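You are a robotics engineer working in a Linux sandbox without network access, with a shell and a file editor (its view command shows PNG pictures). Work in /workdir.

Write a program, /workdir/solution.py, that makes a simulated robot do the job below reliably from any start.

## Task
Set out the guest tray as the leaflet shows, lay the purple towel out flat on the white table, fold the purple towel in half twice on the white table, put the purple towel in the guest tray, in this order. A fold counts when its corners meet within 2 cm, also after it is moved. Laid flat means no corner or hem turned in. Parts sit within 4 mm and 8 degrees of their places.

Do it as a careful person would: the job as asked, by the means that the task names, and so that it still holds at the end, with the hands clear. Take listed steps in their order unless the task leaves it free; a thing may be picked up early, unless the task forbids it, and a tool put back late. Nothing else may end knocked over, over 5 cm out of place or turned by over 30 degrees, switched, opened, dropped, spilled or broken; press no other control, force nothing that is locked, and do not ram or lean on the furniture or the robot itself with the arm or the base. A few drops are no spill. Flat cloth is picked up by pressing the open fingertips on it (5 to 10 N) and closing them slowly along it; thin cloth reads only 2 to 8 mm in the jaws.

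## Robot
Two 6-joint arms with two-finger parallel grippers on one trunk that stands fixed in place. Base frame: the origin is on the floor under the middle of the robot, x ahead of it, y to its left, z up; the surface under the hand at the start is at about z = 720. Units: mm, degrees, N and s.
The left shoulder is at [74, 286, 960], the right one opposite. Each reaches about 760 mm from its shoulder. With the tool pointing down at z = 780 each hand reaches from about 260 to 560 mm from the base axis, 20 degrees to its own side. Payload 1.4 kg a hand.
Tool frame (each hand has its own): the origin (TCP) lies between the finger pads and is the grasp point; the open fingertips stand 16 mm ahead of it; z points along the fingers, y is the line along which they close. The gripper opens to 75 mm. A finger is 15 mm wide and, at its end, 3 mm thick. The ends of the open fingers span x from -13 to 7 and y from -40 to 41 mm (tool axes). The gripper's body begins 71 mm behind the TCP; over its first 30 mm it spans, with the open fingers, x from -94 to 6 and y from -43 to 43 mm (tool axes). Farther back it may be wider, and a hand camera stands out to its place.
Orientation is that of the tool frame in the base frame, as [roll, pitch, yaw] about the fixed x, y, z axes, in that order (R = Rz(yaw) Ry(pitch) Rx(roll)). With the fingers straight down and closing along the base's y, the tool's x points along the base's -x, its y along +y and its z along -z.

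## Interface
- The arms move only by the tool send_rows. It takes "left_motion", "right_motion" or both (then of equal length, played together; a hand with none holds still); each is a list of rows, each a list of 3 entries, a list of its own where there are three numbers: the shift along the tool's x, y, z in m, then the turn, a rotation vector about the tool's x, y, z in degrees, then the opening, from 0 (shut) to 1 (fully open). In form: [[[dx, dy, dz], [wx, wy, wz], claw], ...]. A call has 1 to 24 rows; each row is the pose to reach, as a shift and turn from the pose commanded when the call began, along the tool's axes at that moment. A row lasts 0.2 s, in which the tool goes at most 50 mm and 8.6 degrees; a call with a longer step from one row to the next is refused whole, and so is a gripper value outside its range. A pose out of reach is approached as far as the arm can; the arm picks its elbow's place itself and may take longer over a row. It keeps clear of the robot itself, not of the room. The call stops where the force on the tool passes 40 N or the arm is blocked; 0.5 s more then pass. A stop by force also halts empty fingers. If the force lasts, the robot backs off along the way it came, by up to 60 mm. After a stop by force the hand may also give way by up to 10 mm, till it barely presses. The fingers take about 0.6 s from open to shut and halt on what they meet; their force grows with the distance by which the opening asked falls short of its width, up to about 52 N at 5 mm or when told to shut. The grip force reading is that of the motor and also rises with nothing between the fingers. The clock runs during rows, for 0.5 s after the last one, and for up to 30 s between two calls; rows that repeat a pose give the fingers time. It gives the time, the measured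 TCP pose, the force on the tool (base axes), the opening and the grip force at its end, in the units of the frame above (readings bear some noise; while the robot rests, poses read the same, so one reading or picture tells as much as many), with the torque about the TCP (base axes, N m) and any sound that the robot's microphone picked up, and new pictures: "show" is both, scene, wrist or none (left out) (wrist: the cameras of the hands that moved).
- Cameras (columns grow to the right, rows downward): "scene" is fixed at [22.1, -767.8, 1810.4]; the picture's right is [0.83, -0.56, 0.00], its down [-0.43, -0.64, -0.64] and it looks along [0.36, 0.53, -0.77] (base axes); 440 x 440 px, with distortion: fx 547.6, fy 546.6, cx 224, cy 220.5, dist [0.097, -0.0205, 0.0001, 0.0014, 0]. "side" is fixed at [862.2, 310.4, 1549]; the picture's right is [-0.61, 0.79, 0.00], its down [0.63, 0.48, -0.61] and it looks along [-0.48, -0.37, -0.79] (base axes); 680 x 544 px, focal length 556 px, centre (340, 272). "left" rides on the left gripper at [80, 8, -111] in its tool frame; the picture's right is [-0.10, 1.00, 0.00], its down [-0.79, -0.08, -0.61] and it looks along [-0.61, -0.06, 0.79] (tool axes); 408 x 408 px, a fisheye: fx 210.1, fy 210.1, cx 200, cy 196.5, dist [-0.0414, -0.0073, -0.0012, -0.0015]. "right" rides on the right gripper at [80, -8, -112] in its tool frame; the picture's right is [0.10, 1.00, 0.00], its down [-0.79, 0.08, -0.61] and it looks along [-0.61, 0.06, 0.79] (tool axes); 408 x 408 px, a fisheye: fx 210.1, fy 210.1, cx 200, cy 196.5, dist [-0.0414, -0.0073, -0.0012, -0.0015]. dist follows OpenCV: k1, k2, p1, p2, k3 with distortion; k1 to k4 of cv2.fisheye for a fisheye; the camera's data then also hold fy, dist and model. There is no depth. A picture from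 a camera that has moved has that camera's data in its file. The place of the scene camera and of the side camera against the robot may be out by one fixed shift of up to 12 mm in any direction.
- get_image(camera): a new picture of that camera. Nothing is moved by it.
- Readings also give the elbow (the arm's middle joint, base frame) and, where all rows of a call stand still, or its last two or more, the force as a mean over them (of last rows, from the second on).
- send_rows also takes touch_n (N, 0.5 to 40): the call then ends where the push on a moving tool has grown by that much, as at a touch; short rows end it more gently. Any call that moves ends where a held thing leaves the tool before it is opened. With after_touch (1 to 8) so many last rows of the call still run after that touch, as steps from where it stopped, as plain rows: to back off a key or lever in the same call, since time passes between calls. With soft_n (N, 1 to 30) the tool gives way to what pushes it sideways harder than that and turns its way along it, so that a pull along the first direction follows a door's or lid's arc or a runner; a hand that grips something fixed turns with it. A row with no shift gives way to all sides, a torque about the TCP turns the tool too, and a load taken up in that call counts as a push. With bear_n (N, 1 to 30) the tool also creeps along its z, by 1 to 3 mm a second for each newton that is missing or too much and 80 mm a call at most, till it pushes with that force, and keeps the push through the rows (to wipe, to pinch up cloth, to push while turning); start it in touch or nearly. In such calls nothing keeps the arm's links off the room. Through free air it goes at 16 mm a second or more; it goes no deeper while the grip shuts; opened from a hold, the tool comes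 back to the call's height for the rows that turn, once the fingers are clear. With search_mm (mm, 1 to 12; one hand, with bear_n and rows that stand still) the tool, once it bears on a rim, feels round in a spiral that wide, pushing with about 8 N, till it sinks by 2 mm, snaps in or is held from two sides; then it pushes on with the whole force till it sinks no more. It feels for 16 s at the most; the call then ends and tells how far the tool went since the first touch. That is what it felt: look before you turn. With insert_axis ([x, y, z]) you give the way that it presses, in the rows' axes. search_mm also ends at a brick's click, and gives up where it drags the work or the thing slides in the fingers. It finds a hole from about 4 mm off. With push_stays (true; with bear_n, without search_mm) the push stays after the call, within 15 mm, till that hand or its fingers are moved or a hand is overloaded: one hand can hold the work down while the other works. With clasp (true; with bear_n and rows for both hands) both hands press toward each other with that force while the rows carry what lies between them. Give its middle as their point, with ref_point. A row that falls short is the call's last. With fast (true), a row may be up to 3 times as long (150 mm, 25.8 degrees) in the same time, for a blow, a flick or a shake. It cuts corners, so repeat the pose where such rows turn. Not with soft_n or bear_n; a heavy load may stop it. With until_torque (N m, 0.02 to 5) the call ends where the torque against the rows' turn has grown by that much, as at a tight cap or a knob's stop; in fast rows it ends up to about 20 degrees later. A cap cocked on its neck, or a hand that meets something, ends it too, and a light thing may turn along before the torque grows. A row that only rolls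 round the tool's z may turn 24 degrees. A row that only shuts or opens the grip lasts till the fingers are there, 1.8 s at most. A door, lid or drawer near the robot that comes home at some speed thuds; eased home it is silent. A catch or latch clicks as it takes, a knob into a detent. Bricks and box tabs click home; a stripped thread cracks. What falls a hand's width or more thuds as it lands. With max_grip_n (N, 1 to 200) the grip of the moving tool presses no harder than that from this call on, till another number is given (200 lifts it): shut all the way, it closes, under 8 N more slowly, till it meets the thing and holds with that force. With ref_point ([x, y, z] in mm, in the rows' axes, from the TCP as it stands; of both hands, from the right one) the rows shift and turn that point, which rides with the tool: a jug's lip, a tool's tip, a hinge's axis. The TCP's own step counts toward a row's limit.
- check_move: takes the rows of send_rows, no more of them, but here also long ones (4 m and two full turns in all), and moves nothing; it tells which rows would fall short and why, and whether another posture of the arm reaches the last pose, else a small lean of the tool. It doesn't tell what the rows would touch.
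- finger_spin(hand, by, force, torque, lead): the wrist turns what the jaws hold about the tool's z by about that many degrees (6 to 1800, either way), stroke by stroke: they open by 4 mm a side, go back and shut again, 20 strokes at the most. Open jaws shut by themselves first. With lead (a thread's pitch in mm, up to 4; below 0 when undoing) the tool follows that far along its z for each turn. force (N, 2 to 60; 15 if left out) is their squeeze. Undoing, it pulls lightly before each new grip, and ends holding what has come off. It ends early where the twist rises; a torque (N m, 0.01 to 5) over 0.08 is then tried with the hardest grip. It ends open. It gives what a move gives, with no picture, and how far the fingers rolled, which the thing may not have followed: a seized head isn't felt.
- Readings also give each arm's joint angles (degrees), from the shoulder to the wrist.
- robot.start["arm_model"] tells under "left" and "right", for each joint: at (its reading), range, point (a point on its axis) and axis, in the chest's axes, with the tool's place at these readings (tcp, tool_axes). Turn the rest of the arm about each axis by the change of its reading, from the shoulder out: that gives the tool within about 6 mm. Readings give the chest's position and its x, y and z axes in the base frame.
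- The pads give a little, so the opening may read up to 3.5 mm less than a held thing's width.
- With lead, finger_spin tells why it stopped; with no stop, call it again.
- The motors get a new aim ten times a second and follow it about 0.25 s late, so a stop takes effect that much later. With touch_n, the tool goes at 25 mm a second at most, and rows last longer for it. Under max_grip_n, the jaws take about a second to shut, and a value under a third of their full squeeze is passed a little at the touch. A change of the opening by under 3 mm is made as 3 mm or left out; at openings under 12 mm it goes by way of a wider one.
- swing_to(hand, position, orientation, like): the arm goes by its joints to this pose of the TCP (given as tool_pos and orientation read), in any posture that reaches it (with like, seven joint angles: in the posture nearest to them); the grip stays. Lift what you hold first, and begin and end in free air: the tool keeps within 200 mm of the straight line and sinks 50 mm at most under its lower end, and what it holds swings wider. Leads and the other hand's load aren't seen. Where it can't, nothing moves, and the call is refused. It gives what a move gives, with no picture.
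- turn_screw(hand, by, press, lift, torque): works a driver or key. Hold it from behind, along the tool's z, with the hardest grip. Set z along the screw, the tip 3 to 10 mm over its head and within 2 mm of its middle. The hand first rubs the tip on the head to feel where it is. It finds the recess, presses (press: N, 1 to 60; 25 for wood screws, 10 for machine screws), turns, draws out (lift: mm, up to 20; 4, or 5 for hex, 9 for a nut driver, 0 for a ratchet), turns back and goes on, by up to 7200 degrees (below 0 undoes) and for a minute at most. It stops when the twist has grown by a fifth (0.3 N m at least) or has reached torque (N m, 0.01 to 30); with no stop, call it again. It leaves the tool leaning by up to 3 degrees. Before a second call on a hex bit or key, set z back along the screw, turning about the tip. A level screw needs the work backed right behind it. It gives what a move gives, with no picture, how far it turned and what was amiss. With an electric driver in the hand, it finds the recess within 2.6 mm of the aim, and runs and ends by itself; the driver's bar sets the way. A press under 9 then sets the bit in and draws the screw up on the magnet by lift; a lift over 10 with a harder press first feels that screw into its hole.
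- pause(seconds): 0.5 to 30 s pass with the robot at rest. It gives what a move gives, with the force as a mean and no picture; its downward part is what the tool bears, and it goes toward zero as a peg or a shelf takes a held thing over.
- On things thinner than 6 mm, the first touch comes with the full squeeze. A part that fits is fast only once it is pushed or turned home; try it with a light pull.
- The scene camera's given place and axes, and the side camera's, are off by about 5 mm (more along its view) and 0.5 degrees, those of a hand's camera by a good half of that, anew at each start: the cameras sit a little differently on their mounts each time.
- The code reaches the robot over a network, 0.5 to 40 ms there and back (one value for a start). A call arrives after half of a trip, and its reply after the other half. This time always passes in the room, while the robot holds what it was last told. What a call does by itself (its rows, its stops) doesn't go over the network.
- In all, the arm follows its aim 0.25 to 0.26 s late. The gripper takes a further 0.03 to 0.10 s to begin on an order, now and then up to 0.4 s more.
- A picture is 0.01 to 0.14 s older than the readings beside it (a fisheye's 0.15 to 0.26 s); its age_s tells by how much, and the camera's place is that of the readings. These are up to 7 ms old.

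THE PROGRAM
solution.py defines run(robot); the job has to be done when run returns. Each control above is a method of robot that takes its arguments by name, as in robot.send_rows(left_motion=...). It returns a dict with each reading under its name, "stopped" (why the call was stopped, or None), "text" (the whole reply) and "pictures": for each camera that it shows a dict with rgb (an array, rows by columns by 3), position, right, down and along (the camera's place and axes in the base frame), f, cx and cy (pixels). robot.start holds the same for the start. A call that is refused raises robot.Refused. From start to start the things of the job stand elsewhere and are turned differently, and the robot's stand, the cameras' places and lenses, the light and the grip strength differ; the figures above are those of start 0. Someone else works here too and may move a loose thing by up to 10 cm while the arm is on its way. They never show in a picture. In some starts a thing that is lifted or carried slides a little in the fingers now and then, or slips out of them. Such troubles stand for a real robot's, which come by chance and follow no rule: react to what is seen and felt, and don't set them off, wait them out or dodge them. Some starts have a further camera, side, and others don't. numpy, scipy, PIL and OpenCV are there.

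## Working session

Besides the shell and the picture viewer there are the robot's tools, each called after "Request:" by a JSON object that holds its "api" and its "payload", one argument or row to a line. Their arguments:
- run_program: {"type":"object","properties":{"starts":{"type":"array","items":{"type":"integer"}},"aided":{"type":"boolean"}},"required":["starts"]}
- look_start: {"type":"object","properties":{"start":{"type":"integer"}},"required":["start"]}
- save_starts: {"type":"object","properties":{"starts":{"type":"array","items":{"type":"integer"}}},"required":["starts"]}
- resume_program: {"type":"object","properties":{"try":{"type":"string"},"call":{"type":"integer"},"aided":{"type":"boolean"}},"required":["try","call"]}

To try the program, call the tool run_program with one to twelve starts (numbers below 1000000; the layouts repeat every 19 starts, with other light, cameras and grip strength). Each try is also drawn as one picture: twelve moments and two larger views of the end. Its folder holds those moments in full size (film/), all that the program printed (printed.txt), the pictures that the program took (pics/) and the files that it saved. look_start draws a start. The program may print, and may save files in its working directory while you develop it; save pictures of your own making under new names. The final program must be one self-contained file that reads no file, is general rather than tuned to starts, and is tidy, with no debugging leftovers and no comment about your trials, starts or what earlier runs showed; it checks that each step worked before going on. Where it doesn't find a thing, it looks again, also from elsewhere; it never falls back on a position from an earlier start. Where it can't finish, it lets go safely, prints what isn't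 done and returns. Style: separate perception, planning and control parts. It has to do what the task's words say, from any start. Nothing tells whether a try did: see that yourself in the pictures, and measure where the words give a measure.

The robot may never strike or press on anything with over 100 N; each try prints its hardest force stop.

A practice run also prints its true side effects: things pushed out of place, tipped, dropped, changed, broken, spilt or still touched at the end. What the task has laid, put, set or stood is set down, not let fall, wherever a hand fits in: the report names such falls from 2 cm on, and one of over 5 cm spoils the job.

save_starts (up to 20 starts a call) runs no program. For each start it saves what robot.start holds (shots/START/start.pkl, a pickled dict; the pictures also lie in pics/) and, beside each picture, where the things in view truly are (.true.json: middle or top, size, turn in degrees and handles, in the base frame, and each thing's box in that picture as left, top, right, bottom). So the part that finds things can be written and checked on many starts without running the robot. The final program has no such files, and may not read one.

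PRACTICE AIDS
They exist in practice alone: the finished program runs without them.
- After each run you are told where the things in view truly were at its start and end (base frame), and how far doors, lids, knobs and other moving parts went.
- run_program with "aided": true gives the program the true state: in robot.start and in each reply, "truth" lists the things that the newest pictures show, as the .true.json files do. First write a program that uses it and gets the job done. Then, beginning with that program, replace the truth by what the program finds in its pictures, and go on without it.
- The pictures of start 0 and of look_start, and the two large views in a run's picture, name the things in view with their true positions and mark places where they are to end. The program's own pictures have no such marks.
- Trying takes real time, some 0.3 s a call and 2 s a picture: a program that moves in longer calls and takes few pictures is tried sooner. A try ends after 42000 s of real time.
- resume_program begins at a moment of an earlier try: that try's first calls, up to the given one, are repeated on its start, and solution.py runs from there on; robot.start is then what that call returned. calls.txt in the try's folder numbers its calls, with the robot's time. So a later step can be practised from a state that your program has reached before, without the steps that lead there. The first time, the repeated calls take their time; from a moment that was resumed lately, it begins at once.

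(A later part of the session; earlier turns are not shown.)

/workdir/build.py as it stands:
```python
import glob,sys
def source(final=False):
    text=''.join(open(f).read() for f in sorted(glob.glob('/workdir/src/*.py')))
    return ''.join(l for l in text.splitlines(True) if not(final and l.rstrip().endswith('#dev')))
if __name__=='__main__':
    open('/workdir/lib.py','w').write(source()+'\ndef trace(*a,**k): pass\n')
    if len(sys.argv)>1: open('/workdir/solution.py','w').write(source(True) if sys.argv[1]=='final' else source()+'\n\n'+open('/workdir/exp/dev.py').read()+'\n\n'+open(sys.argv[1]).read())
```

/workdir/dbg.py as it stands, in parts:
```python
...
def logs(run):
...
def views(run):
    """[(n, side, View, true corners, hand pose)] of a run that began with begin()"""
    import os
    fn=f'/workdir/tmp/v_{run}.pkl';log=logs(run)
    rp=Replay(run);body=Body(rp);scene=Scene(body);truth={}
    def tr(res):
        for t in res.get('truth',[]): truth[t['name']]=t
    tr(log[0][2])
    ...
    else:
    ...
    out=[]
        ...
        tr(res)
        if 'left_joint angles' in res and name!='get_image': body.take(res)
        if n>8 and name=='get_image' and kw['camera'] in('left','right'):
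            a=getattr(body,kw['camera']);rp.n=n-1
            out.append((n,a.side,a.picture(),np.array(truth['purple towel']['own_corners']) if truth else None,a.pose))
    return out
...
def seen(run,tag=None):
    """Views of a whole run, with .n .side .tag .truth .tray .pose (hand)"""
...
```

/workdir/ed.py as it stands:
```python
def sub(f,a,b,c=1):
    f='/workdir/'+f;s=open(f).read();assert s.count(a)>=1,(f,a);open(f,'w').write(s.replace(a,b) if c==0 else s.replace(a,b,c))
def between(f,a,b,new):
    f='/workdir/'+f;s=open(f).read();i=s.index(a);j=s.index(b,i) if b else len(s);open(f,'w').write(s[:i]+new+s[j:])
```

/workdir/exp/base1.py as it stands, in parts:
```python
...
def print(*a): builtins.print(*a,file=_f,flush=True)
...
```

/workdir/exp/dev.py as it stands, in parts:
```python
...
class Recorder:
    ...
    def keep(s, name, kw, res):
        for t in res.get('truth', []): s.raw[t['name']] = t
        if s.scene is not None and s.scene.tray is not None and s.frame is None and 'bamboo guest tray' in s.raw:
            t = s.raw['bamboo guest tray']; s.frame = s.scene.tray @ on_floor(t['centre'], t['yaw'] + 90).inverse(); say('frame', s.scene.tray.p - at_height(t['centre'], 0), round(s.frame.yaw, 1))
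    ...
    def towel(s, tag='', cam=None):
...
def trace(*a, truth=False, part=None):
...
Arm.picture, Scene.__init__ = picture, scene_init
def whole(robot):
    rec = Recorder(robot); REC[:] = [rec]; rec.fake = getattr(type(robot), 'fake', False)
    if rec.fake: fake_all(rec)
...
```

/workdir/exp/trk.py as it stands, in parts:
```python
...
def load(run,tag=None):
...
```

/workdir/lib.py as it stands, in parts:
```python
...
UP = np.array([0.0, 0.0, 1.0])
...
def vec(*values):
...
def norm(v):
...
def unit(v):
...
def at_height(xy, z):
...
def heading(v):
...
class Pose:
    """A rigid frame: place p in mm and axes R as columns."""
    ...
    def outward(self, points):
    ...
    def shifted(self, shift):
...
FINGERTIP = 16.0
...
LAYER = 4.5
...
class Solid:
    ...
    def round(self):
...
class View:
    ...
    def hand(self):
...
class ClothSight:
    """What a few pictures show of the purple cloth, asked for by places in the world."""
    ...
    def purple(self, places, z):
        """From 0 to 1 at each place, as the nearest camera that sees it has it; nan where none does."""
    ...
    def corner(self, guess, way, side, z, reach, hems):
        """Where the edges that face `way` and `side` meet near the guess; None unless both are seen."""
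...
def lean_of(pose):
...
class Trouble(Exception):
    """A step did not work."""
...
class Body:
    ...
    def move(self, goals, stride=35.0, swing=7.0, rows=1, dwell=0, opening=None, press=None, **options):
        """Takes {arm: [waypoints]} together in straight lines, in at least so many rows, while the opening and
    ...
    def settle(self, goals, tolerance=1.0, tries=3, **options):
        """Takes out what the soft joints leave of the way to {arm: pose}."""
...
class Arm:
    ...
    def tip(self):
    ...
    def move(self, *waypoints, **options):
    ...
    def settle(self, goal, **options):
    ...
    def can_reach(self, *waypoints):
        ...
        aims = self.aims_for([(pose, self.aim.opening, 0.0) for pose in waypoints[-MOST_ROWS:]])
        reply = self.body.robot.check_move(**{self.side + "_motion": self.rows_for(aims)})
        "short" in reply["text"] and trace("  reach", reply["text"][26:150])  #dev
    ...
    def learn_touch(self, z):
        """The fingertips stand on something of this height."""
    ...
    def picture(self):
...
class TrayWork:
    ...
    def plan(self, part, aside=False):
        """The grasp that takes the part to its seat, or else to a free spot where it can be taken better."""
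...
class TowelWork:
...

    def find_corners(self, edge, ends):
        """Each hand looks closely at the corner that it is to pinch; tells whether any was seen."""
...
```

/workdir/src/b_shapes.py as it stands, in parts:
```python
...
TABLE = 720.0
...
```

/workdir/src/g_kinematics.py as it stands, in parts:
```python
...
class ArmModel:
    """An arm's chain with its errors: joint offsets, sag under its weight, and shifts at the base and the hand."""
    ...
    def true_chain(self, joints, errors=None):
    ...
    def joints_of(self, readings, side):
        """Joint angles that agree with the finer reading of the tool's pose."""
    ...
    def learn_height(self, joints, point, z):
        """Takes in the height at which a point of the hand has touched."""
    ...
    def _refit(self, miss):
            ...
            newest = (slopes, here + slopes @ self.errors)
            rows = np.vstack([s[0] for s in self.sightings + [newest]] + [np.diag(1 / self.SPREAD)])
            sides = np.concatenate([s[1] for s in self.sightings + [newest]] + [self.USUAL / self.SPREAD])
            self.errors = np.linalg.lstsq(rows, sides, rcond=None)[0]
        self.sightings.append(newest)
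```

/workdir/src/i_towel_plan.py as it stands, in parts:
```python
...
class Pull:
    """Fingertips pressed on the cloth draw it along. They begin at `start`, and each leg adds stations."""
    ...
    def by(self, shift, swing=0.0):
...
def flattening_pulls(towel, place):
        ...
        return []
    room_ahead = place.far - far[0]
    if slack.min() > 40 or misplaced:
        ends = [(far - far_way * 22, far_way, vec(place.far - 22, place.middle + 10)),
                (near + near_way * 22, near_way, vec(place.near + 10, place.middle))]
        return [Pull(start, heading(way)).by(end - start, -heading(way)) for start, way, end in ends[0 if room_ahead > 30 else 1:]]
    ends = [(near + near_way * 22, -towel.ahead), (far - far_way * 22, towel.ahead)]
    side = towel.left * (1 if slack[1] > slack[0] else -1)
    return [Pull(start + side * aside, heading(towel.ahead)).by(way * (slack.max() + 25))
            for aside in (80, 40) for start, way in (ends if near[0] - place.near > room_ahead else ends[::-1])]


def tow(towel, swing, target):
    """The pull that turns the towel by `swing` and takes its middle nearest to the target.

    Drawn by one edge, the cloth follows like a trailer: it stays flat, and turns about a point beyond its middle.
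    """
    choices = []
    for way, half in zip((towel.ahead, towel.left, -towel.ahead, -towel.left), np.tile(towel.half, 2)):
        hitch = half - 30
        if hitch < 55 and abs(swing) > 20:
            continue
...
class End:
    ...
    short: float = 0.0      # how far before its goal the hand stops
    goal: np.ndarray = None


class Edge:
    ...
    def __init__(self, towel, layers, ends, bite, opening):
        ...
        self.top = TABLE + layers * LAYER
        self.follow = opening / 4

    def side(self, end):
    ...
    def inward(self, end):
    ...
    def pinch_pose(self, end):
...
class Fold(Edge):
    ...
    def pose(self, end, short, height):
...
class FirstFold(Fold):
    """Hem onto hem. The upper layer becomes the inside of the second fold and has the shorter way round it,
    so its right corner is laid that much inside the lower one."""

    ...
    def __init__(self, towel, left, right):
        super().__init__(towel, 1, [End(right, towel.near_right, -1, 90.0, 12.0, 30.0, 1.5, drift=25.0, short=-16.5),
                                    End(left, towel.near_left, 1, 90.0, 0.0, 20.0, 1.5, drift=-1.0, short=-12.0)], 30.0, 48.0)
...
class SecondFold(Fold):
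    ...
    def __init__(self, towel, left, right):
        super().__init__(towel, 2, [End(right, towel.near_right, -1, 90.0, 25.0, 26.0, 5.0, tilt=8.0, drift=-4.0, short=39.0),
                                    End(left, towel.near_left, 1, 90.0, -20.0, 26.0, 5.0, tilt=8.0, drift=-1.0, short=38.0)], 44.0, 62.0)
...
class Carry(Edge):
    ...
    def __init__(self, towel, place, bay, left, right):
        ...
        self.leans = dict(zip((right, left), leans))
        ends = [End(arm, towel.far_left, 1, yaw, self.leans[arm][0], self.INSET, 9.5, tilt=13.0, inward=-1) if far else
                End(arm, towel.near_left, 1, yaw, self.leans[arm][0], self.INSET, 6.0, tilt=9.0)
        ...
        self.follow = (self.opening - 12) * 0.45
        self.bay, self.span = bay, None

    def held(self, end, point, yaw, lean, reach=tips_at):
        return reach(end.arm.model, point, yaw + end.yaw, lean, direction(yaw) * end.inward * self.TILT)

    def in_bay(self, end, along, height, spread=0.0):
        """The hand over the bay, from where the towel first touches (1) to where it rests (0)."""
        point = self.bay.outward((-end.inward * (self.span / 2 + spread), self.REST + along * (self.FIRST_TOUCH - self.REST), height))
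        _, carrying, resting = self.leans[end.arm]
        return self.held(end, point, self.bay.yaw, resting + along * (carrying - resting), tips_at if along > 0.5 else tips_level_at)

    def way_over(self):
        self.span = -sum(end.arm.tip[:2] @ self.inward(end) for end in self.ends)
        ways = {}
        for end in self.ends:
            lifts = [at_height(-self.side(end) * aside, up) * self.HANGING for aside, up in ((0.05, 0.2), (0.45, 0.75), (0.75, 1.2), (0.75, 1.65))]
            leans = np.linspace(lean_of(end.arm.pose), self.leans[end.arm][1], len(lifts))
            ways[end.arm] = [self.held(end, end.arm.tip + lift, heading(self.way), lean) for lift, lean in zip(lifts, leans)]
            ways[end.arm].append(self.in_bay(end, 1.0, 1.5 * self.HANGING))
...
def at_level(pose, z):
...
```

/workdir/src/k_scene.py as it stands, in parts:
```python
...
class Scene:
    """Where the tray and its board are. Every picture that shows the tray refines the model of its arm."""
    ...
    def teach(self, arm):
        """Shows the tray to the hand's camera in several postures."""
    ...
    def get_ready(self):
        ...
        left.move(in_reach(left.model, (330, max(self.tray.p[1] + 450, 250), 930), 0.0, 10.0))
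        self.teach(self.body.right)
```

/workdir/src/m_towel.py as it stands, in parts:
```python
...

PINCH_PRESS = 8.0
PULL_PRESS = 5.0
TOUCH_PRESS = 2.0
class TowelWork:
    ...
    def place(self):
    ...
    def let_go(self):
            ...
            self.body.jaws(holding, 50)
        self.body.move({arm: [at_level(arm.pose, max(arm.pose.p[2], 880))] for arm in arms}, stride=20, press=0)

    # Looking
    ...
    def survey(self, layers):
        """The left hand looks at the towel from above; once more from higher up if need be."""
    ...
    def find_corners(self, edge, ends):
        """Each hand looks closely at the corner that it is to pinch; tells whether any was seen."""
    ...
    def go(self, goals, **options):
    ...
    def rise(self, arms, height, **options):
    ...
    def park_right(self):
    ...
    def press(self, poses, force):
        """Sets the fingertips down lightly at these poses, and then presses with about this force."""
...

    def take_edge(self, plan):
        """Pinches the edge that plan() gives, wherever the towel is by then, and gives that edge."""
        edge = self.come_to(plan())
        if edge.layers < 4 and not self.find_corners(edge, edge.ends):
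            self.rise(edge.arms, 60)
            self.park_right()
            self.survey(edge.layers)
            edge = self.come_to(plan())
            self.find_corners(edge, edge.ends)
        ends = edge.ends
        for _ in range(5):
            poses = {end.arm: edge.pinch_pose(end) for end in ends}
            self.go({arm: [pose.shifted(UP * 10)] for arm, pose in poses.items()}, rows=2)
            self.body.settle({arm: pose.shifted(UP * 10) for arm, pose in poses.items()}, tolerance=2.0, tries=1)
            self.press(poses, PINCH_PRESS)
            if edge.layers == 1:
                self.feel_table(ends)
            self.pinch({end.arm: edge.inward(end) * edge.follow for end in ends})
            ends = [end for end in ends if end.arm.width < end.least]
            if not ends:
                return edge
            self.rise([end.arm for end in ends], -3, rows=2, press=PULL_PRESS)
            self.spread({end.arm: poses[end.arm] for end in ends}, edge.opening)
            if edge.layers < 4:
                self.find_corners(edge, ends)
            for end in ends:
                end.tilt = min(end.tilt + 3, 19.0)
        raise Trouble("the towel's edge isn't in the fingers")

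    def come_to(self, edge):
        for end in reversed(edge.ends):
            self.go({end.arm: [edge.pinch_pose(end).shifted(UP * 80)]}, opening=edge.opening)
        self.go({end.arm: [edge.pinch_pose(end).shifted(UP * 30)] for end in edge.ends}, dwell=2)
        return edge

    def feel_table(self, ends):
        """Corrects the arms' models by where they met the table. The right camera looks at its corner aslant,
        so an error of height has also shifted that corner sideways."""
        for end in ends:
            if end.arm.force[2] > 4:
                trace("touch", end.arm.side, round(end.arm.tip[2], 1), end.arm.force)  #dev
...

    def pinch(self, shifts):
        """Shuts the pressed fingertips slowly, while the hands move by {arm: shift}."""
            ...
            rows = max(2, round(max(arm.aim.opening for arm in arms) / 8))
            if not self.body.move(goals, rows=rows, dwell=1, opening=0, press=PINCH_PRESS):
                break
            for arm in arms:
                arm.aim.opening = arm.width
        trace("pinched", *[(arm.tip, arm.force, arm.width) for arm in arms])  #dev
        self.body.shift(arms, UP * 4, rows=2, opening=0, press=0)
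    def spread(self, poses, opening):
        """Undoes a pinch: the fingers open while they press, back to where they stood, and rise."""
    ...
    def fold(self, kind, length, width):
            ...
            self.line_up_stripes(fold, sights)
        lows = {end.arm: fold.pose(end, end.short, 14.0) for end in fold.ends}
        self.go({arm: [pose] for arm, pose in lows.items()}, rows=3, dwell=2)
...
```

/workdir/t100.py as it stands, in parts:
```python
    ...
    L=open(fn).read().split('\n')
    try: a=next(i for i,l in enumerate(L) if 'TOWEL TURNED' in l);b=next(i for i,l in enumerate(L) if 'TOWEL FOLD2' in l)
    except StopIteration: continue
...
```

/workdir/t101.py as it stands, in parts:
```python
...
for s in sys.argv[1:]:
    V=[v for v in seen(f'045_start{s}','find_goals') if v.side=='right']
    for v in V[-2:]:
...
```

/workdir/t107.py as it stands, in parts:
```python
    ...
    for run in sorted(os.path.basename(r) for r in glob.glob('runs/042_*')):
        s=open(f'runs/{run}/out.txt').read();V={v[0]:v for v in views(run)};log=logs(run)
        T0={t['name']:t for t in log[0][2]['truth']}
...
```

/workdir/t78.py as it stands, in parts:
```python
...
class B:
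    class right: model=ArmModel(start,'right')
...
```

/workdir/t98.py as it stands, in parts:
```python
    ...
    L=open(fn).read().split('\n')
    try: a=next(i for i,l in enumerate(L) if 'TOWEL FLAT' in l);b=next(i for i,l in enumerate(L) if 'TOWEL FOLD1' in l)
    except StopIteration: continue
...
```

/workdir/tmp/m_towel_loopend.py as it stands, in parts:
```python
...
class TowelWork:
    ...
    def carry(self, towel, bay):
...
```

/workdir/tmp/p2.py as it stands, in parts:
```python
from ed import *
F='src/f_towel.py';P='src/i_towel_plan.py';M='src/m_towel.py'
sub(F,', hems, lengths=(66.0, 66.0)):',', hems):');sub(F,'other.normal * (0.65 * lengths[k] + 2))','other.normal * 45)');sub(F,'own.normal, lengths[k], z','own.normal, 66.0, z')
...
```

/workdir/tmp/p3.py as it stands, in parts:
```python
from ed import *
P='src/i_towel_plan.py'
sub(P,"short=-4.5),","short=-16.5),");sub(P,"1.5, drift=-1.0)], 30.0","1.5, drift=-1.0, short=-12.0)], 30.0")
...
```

```bash
cd /workdir
python - <<'E'
from ed import *
sub('src/g_kinematics.py','''            rows = np.vstack([s[0] for s in self.sightings + [newest]] + [np.diag(1 / self.SPREAD)])
            sides = np.concatenate([s[1] for s in self.sightings + [newest]] + [self.USUAL / self.SPREAD])
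            self.errors = np.linalg.lstsq(rows, sides, rcond=None)[0]
        self.sightings.append(newest)
''','''            self.errors = self._fitted(self.sightings + [newest])
        self.sightings.append(newest)

    def _fitted(self, sightings):
        rows = np.vstack([slopes for slopes, _ in sightings] + [np.diag(1 / self.SPREAD)])
        sides = np.concatenate([sides for _, sides in sightings] + [self.USUAL / self.SPREAD])
        return np.linalg.lstsq(rows, sides, rcond=None)[0]

    def keep_only(self, sightings):
        self.sightings = list(sightings)
        self.errors = self._fitted(self.sightings)

    def shift_sightings(self, shift):
        """All that has been seen lay so much farther on than it was taken to."""
        self.keep_only((slopes, sides + slopes[:, 9:12] @ shift) for slopes, sides in self.sightings)
''')
E
python build.py && cat > t104.py <<'E'
from dbg import *
import re
def centre(models):
    tot=np.zeros(3)
    for _ in range(12):
        s=-np.mean([m.errors[9:12] for m in models],0)*vec(1,1,0);tot+=s
        for m in models: m.shift_sightings(s)
    return tot
res={}
for s in range(171,183):
    run=f'045_start{s}';log=logs(run);L=open(f'runs/{run}/out.txt').read().split('\n')
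    if not any('TOWEL FOLD2' in l for l in L): continue
    S=pickle.load(open(sorted(glob.glob(f'runs/{run}/state*.pkl'))[0],'rb'));V=[v for v in seen(run) if v.tag[0] in('find_corners','find_goals')]
    fr=np.array(eval(re.sub(r'\.\s+','.,',next(l for l in L if l.startswith('frame'))[6:].split(']')[0]+']')))
    n1=int(next(l for l in L if 'TOWEL FOLD1' in l).split()[0][1:]);nt=int(next(l for l in L if ' touch right' in l).split()[0][1:])
    for mode in('asis','all','teach','down'):
        M={h:ArmModel(log[0][2],h) for h in('left','right')}
        for h in M:
            g=S[h][6];k=3 if h=='left' else 4
            M[h].keep_only(g if mode in('asis','all') else g[:k] if mode=='teach' else g[:k]+[(a*np.sqrt(3/(len(g)-k+3)),b*np.sqrt(3/(len(g)-k+3))) for a,b in g[k:]])
        sh=centre(list(M.values())) if mode!='asis' else np.zeros(3);row=[*(fr+sh)[:2]]
        def joints(n,h):
            while h+'_joint angles' not in log[n][2] or log[n][0]=='check_move': n-=1
            return M[h].joints_of(log[n][2],h)
        for h in('right','left'):
            q=joints(nt,h);hand=M[h].true_chain(q)[0];row.append(hand.outward(UP*FINGERTIP)[2]-720)
        E={}
        for v in V:
            h=v.side
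            if v.n>nt and (h,'t') not in E: q=joints(nt,h);M[h].learn_height(q,vec(-6*np.sign(M[h].true_chain(q)[0].R[2,0]),0,FINGERTIP),721);E[h,'t']=1
            v.camera=M[h].true_chain(joints(v.n,h))[0]@v.mount;C=np.array(v.truth['purple towel']['own_corners'])[:,:2]+sh[:2];goal=v.tag[0]=='find_goals';f1=v.n<n1
            if not f1 and h=='left': continue
            c=C[{('right',0):3,('left',0):2,('right',1):0,('left',1):1}[h,goal]] if f1 else C[1 if goal else 0]
            way=vec(1,0)*(1 if goal else -1);side=vec(0,1 if h=='left' else -1)
            f=ClothSight(v).corner(c,way,side,720+(1 if f1 else 2)*LAYER,20,(f1,not f1))
            if f is not None: E[h,f1,goal]=f-c
        for k in(('right',True,False),('right',True,True),('left',True,False),('left',True,True),('right',False,False),('right',False,True)): row+=list(E.get(k,vec(np.nan,np.nan)))
        res.setdefault(mode,[]).append(row)
print('frame xy | tzR tzL | R1corner R1goal L1corner L1goal R2corner R2goal')
for m,r in res.items(): print(m.ljust(6),np.nanmean(r,0),'\n    sd',np.nanstd(r,0))
E
python t104.py
```

```text
frame xy | tzR tzL | R1corner R1goal L1corner L1goal R2corner R2goal
asis   [-0.5 -9.8  6.6  3.9  5.1  4.9  4.  -2.6  1.4  1.9 -0.5 -2.7 -1.3  0.4 -0.2 -1.7] 
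    sd [ 7.  28.5  1.3  3.4  1.   1.6  1.   2.2  4.4  2.9  1.2  2.6  1.   1.2  2.7  1.3]
all    [-1.8 -0.4  6.6  3.9  5.1  4.9  3.9 -2.6  1.4  1.9 -0.5 -2.9 -1.3  0.4 -0.2 -1.7] 
    sd [8.7 1.4 1.3 3.3 1.  1.6 1.  2.2 4.4 2.8 1.4 2.5 1.  1.2 2.7 1.3]
teach  [ 0.8 -1.3  4.  -1.6  5.2  4.5  3.  -7.   2.8 -1.9 -2.  -5.  -0.6 -0.6 -1.2 -4.2] 
    sd [8.4 1.9 1.  2.8 1.1 1.9 1.7 2.  3.9 3.3 2.9 2.2 1.3 1.5 3.  1.2]
down   [-1.3 -0.6  6.2  2.5  5.   5.1  1.3 -5.5  2.3  0.9 -0.5 -3.4 -1.8 -1.  -2.5 -4. ] 
    sd [8.4 1.4 1.4 3.2 0.8 1.8 0.9 2.2 4.2 2.7 1.1 2.4 1.1 0.9 3.  1. ]
```

```bash
cd /workdir && cat > t105.py <<'E'
from dbg import *
import re
for s in range(171,183):
    run=f'045_start{s}';log=logs(run);L=open(f'runs/{run}/out.txt').read().split('\n')
    if not any('TOWEL FOLD2' in l for l in L): continue
    S=pickle.load(open(sorted(glob.glob(f'runs/{run}/state*.pkl'))[0],'rb'));nt=int(next(l for l in L if ' touch right' in l).split()[0][1:])
    M=ArmModel(log[0][2],'left');g=S['left'][6];q=M.joints_of(log[nt][2],'left');z=[]
    for k in range(3,len(g)+1): M.keep_only(g[:k]);z.append(M.true_chain(q)[0].outward(UP*FINGERTIP)[2]-720)
    print(s,'tz',np.array(z),'res',np.array([norm(a@M.errors-b) for a,b in g]),'q',q.round(),'off',M.errors[:6].round(1))
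E
python t105.py; awk '/TOWEL FLAT/{p=1} /TOWEL FOLD1/{print; p=0} p' runs/045_start176/out.txt | sed -E 's/^#([0-9]+) t=[0-9]+ w=[0-9]+ /\1 /' | cut -c1-170
```

```text
171 tz [-3.4 -4.3  3.5  2.2  5.2  4.7] res [3.9 4.2 3.1 1.7 3.  1.9 2.5 1.6] q [-22.  23. 145.  15.  90.  74.] off [ 0.2 -1.1  2.2 -2.5 -0.4 -0.3]
172 tz [-0.8 -0.7  2.3  1.1  0.1  0.7  2.2  1.7  2.9  2.7] res [5.8 6.5 4.2 1.7 3.2 3.  1.4 2.9 2.4 2.8 2.8 2.1] q [-28.  22. 146.   7.  91.  56.] off [ 0.4 -0.2  2.1  4.1 -1.   3.2]
173 tz [4.7 2.6 8.1 4.3 7.5 6.2] res [3.2 3.2 3.  2.  3.5 2.5 2.5 2.7] q [-16.  15. 158.   4.  88.  78.] off [ 0.5 -0.2  2.5  3.1  1.8 -1. ]
174 tz [-3.5 -4.2 -2.8 -2.1  0.2] res [4.1 3.9 4.1 1.1 2.5 2.  3.1] q [  1.  22. 148.  14.  89.  90.] off [ 0.1 -1.4  0.6 -1.   1.3  0.1]
175 tz [-2.8 -5.1  0.9  1.3  3.6  6.3  5.5] res [4.5 3.3 2.5 2.4 2.5 1.6 3.3 2.8 2.5] q [-12.  21. 149.  13.  88.  77.] off [ 0.5 -1.2  2.4 -3.1  1.1  0.9]
176 tz [ 2.3  1.4  8.6 11.4 13.  10.9] res [3.5 4.3 3.5 1.6 2.8 2.4 2.7 3.7] q [-12.  18. 154.   6.  89.  77.] off [ 0.2 -0.7  4.2  0.7  0.5  0.7]
177 tz [-5.9 -8.5 -1.7  0.7  1.5  6.1  5.4] res [6.8 4.5 3.2 2.7 3.9 2.6 2.6 3.9 3. ] q [-12.  21. 150.  13.  90.  79.] off [-0.  -0.8  2.3 -3.9 -0.8 -1. ]
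178 tz [-0.6 -0.9  0.2  0.3  0.3  0.1] res [3.7 5.4 3.6 2.2 2.7 1.8 1.7 2.4] q [-32.  27. 136.  17.  90.  58.] off [-0.  -0.2 -0.8  1.5  0.1  1.7]
179 tz [-0.3 -2.9  2.3  1.2  3.9  5.9  5. ] res [3.7 3.2 3.  1.7 2.6 2.2 3.2 2.5 2.2] q [-15.  18. 154.   7.  87.  77.] off [ 0.8 -0.8  2.7  0.4  2.4 -0.4]
180 tz [-1.9 -2.5  4.2  3.5  4.7  4.1  4.9  4.5] res [4.5 3.4 2.3 1.7 1.8 1.2 1.1 1.8 1.7 2. ] q [-35.  24. 142.  15.  89.  58.] off [ 0.3 -0.1  1.8 -1.5  0.5  1.8]
182 tz [-4.  -6.5 -4.9 -3.9 -1.9] res [4.5 2.2 2.3 1.4 2.8 1.3 3.2] q [-11.  23. 146.  15.  91.  80.] off [-0.4 -0.1 -0.9 -2.6 -1.1 -1.5]
314 TOWEL FLAT [[668, -37, 727], [665, 231, 723], [254, 233, 725], [254, -42, 723]] sides [268 411 275 414] top 727.0 open 1.0
318 corner [260,-37] [259,-38] TRUE [[668,-37,727],[665,231,723],[254,233,725],[254,-42,723]] 1.0
319 corner [259,238] [247,241] TRUE [[668,-37,727],[665,231,723],[254,233,725],[254,-42,723]] 1.0
321 touched [264,-10,725] [-1,-2,6] | [253,220,729] [-6,4,26] |
322 pressed [264,-10,725] [-1,-1,8] | [253,220,731] [-1,0,14] |
323 pressed [264,-10,725] [-1,0,10] | [253,220,731] [-2,0,10] |
323 touch right 724.6 [-1,0,10]
323 touch left 730.9 [-2,0,10]
324 pinched [276,-10,724] [-1,-2,11] 5.8 | [271,221,721] [-1,2,12] 3.8 |
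327 goal [496,-41] [512,-20]
328 goal [498,237] [501,253] TRUE [[509,-23,727],[497,247,723],[257,228,953],[243,-32,940]] 0.64
330 goal [512,-20] [513,-23]
331 goal [501,253] [495,248] TRUE [[509,-23,727],[497,247,723],[431,238,794],[425,12,783]] 0.51
331 short (np.float64(11.8),72) (np.float64(8.8),68)
333 goal [513,-23] [513,-24]
334 goal [495,248] [495,248] TRUE [[509,-23,727],[497,247,723],[438,231,794],[437,11,778]] 0.51
334 short (np.float64(5.3),61) (np.float64(0.9),61)
335 low [-1,0,0] [0,-1,1]
342 survey [[498,-21],[496,244],[288,257],[300,-27]] [198,209] [285,266] TRUE [[508,-24,727],[497,247,723],[463,233,756],[495,4,748]] 0.51
342 TOWEL FOLD1 [[508, -24, 727], [497, 247, 723], [463, 233, 756], [495, 4, 748]] sides [271  49 231  37] top 759.0 open 0.51
```

```bash
cd /workdir && python - <<'E'
from ed import *
# world centred on the robot
sub('src/k_scene.py','''        self.teach(self.body.right)
''','''        self.teach(self.body.right)
        self.centre_on_robot()

    def centre_on_robot(self):
        """The tray was first placed by an arm that hadn't been taught; it is where both shoulders come out right."""
        models = [self.body.left.model, self.body.right.model]
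        for _ in range(12):
            shift = -np.mean([model.errors[9:12] for model in models], axis=0) * vec(1, 1, 0)
            self.tray, self.board = self.tray.shifted(shift), self.board.shifted(shift)
            for model in models:
                model.shift_sightings(shift)
''')
between('src/g_kinematics.py','    def keep_only(self','ZZZZ','') if 0 else None
sub('src/g_kinematics.py','''    def keep_only(self, sightings):
        self.sightings = list(sightings)
        self.errors = self._fitted(self.sightings)

''','')
sub('src/g_kinematics.py','''        self.keep_only((slopes, sides + slopes[:, 9:12] @ shift) for slopes, sides in self.sightings)
''','''        self.sightings = [(slopes, sides + slopes[:, 9:12] @ shift) for slopes, sides in self.sightings]
        self.errors = self._fitted(self.sightings)
''')
# flattening pulls stay within the workplace
between('src/i_towel_plan.py','    ends = [(near + near_way * 22, -towel.ahead)','def tow(','''    side = towel.left * (1 if slack[1] > slack[0] else -1)
    pulls = []
    for aside in (80, 40):
        for corners, way, limit in (((towel.near_right, towel.near_left), -towel.ahead, place.near + 10),
                                    ((towel.far_right, towel.far_left), towel.ahead, place.far - 22)):
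            along = unit(corners[1] - corners[0]) * np.sign(side @ towel.left)
            start = (corners[0] + corners[1]) / 2 + along * aside - way * 22
            length = min(slack.max() + 25, (limit - start[0]) / way[0])
            pulls += [(length * share + aside / 4, Pull(start, heading(towel.ahead)).by(way * length * share))
                      for share in (1.0, 0.7) if length * share > 15]
    return [pull for _, pull in sorted(pulls, key=lambda pull: -pull[0])] + to_place


''')
between('src/i_towel_plan.py','    room_ahead = place.far - far[0]','    side = towel.left * (1 if','''    ends = [(far - far_way * 22, far_way, vec(place.far - 22, place.middle + 10)),
            (near + near_way * 22, near_way, vec(place.near + 10, place.middle))]
    to_place = [Pull(start, heading(way)).by(end - start, -heading(way)) for start, way, end in ends[0 if place.far - far[0] > 30 else 1:]]
    if slack.min() > 40 or misplaced:
        return to_place
''')
# first fold
sub('src/i_towel_plan.py','''drift=25.0, short=-16.5''','drift=9.0, short=-14.5')
sub('src/i_towel_plan.py','''    so its right corner is laid that much inside the lower one."""''','''    so its right corner is laid a little inside the lower one."""''')
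sub('src/i_towel_plan.py','tilt=8.0, drift=-4.0, short=39.0','tilt=8.0, drift=-2.0, short=39.0')
sub('src/i_towel_plan.py','''    goal: np.ndarray = None
''','''    goal: np.ndarray = None
    pinched: Pose = None
''')
sub('src/i_towel_plan.py','self.INSET, 9.5, tilt=13.0, inward=-1)','self.INSET, 6.0, tilt=13.0, inward=-1)')
sub('src/i_towel_plan.py','''        self.bay, self.span = bay, None
''','''        self.bay, self.span = bay, None
        self.hem_end = min(ends, key=lambda end: end.inward)

    def peeled(self):
        """The hand at the hems, so far up that a layer which it has missed is seen lying on the table."""
        end = self.hem_end
        return end.pinched.shifted(at_height(self.inward(end) * 12 - self.side(end) * 20, 55))

    def under_hems(self):
        end = self.hem_end
        return np.array([end.corner + self.inward(end) * u - self.side(end) * v for u in range(15, 50, 5) for v in range(8, 24, 5)])
''')
sub('src/i_towel_plan.py','''        self.span = -sum(end.arm.tip[:2] @ self.inward(end) for end in self.ends)
''','''        tips = {end: end.pinched.outward(UP * FINGERTIP) for end in self.ends}
        self.span = -sum(tip[:2] @ self.inward(end) for end, tip in tips.items())
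''')
sub('src/i_towel_plan.py','''for aside, up in ((0.05, 0.2), (0.45, 0.75), (0.75, 1.2), (0.75, 1.65))]
            leans = np.linspace(lean_of(end.arm.pose), self.leans[end.arm][1], len(lifts))
            ways[end.arm] = [self.held(end, end.arm.tip + lift, heading(self.way), lean) for lift, lean in zip(lifts, leans)]''','''for aside, up in ((0.22, 0.55), (0.5, 0.85), (0.75, 1.2), (0.75, 1.65))]
            leans = np.linspace(lean_of(end.pinched), self.leans[end.arm][1], len(lifts))
            ways[end.arm] = [self.held(end, tips[end] + lift, heading(self.way), lean) for lift, lean in zip(lifts, leans)]''')
between('src/m_towel.py','    def take_edge(self, plan):','    def pinch(self, shifts):','''    def take_edge(self, plan):
        """Pinches the edge that plan() gives, wherever the towel is by then, and gives that edge."""
        edge = self.come_to(plan())
        if edge.layers < 4 and not self.find_corners(edge, edge.ends):
            self.rise(edge.arms, 60)
            self.park_right()
            self.survey(edge.layers)
            edge = self.come_to(plan())
            self.find_corners(edge, edge.ends)
        if edge.layers == 1:
            self.feel_table(edge)
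        ends = edge.ends
        for _ in range(6):
            poses = self.stand_on(edge, ends, edge.force)
            self.pinch({end.arm: edge.inward(end) * edge.follow for end in ends}, edge.force)
            for end in ends:
                end.pinched = end.arm.pose
            ends = [end for end in ends if end.arm.width < end.least]
            if not ends and edge.layers == 4 and self.leaves_a_layer(edge):
                ends = [edge.hem_end]
            if not ends:
                return edge
            self.rise([end.arm for end in ends], -3, rows=2, press=PULL_PRESS)
            self.spread({end.arm: edge.pinch_pose(end) for end in ends}, edge.opening)
            if edge.layers < 4:
                self.find_corners(edge, ends)
            for end in ends:
                end.tilt = min(end.tilt + 3, 19.0)
        raise Trouble("the towel's edge isn't in the fingers")

    def come_to(self, edge):
        for end in reversed(edge.ends):
            self.go({end.arm: [edge.pinch_pose(end).shifted(UP * 80)]}, opening=edge.opening)
        self.go({end.arm: [edge.pinch_pose(end).shifted(UP * 30)] for end in edge.ends}, dwell=2)
        return edge

    def stand_on(self, edge, ends, force):
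        poses = {end.arm: edge.pinch_pose(end) for end in ends}
        self.go({arm: [pose.shifted(UP * 12)] for arm, pose in poses.items()}, rows=2)
        self.body.settle({arm: pose.shifted(UP * 12) for arm, pose in poses.items()}, tolerance=2.0, tries=1)
        self.press(poses, force)

    def feel_table(self, edge):
        """The cameras see the corners aslant, so they place them well only once the hands have felt how high they are."""
        self.stand_on(edge, edge.ends, PINCH_PRESS)
        for arm in edge.arms:
            trace("touch", arm.side, round(arm.tip[2], 1), arm.force)  #dev
            if arm.force[2] > 4:
                arm.learn_touch(TABLE + LAYER)
        self.rise(edge.arms, 7, rows=2, press=0)
        self.go({end.arm: [edge.pinch_pose(end).shifted(UP * 30)] for end in edge.ends}, dwell=2)
        self.find_corners(edge, edge.ends)

    def leaves_a_layer(self, carry):
        """Lifts the hems to see if one of them stays on the table; if so, the others are laid back on it."""
        end = carry.hem_end
        self.go({end.arm: [carry.peeled()]}, stride=15, dwell=2)
        share = np.nanmean(np.r_[ClothSight(self.left.picture()).purple(carry.under_hems(), TABLE + LAYER), 0.0])
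        trace("peeled", round(share * 100), end.arm.width, truth=True)  #dev
        if share < 0.35 and end.arm.width >= end.least:
            return False
        self.go({end.arm: [end.pinched]}, stride=15, dwell=1)
        return True

''')
sub('src/m_towel.py','            poses = self.stand_on(edge, ends, edge.force)','            self.stand_on(edge, ends, edge.force)')
sub('src/m_towel.py','def pinch(self, shifts):','def pinch(self, shifts, force):')
sub('src/m_towel.py','opening=0, press=PINCH_PRESS):','opening=0, press=force):')
sub('src/m_towel.py','''        self.body.move({arm: [at_level(arm.pose, max(arm.pose.p[2], 880))] for arm in arms}, stride=20, press=0)
''','''        for arm in arms:
            arm.move(Pose(np.maximum(arm.pose.p, (300, -np.inf, 880)), arm.pose.R), stride=20, press=0)
''')
sub('src/i_towel_plan.py','''        self.follow = opening / 4
''','''        self.follow, self.force = opening / 4, 8.0
''')
sub('src/m_towel.py','PINCH_PRESS = 8.0\n','')
sub('src/m_towel.py','self.stand_on(edge, edge.ends, PINCH_PRESS)','self.stand_on(edge, edge.ends, edge.force)')
sub('src/m_towel.py','fold.pose(end, end.short, 14.0)','fold.pose(end, end.short, 15.5)')
# harness: truth stays in the true frame until the world is centred
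sub('exp/dev.py',"if s.scene is not None and s.scene.tray is not None and s.frame is None and","if getattr(s.scene, 'centred', 0) and s.frame is None and")
sub('exp/dev.py',"def whole(robot):","""_centre = Scene.centre_on_robot
def centre(s): s.first = s.tray; _centre(s); s.centred = 1
Scene.centre_on_robot = centre
def whole(robot):""")
E
grep -n "LAYER\b" src/b_shapes.py; cat src/b_shapes.py | head -40
```

```text
38:LAYER = 4.5


# =============================================================================
# Known shapes (mm). The world frame is the base frame, levelled on the tray.
# =============================================================================

TABLE = 720.0
BOARD = 728.0
TRAY_FLOOR = 734.0
TRAY_TOP = 754.0

# In the tray's frame: its middle is the origin, and the towel bay is on the +y side.
TRAY_HALF = vec(134.0, 153.0)
TRAY_WALL = 6.0
DIVIDER_Y = -36.1
BOTTLE_RINGS = [vec(x, -61.5) for x in (96.0, 32.0, -32.0, -96.0)]
JAR_RING = vec(63.8, -114.1)
DISH_FRAME = vec(-63.8, -114.2)
DISH_FRAME_HALF = vec(42.0, 30.0)
BAY = vec(0.0, 57.0)
BAY_HALF = vec(128.0, 90.0)
BOARD_MIDDLE = vec(-10.3, -77.3)
BOARD_HALF = vec(165.0, 240.0)

# In the tool frame, with y counted from a finger's pad.
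FULL_OPENING = 75.0
FINGERTIP = 16.0
FINGER_Z = vec(14.0, 6.0, -4.0, -16.0, -28.0, -40.0, -60.0)
FINGER_BACK_X = vec(-7.1, -14.5, -21.6, -29.1, -36.2, -45.0, -80.0)
FINGER_OUTER_Y = vec(-0.3, 2.3, 4.0, 6.1, 11.1, 16.1, 24.5)
FINGER_FRONT_X = 9.5
FINGER_END = vec(5.85, 1.5, FINGERTIP)

TOWEL_LENGTH = 410.0
TOWEL_WIDTH = 270.0
STRIPE_PITCH = TOWEL_LENGTH / 6
STRIPE_WIDTH = 8.0
LAYER = 4.5
```

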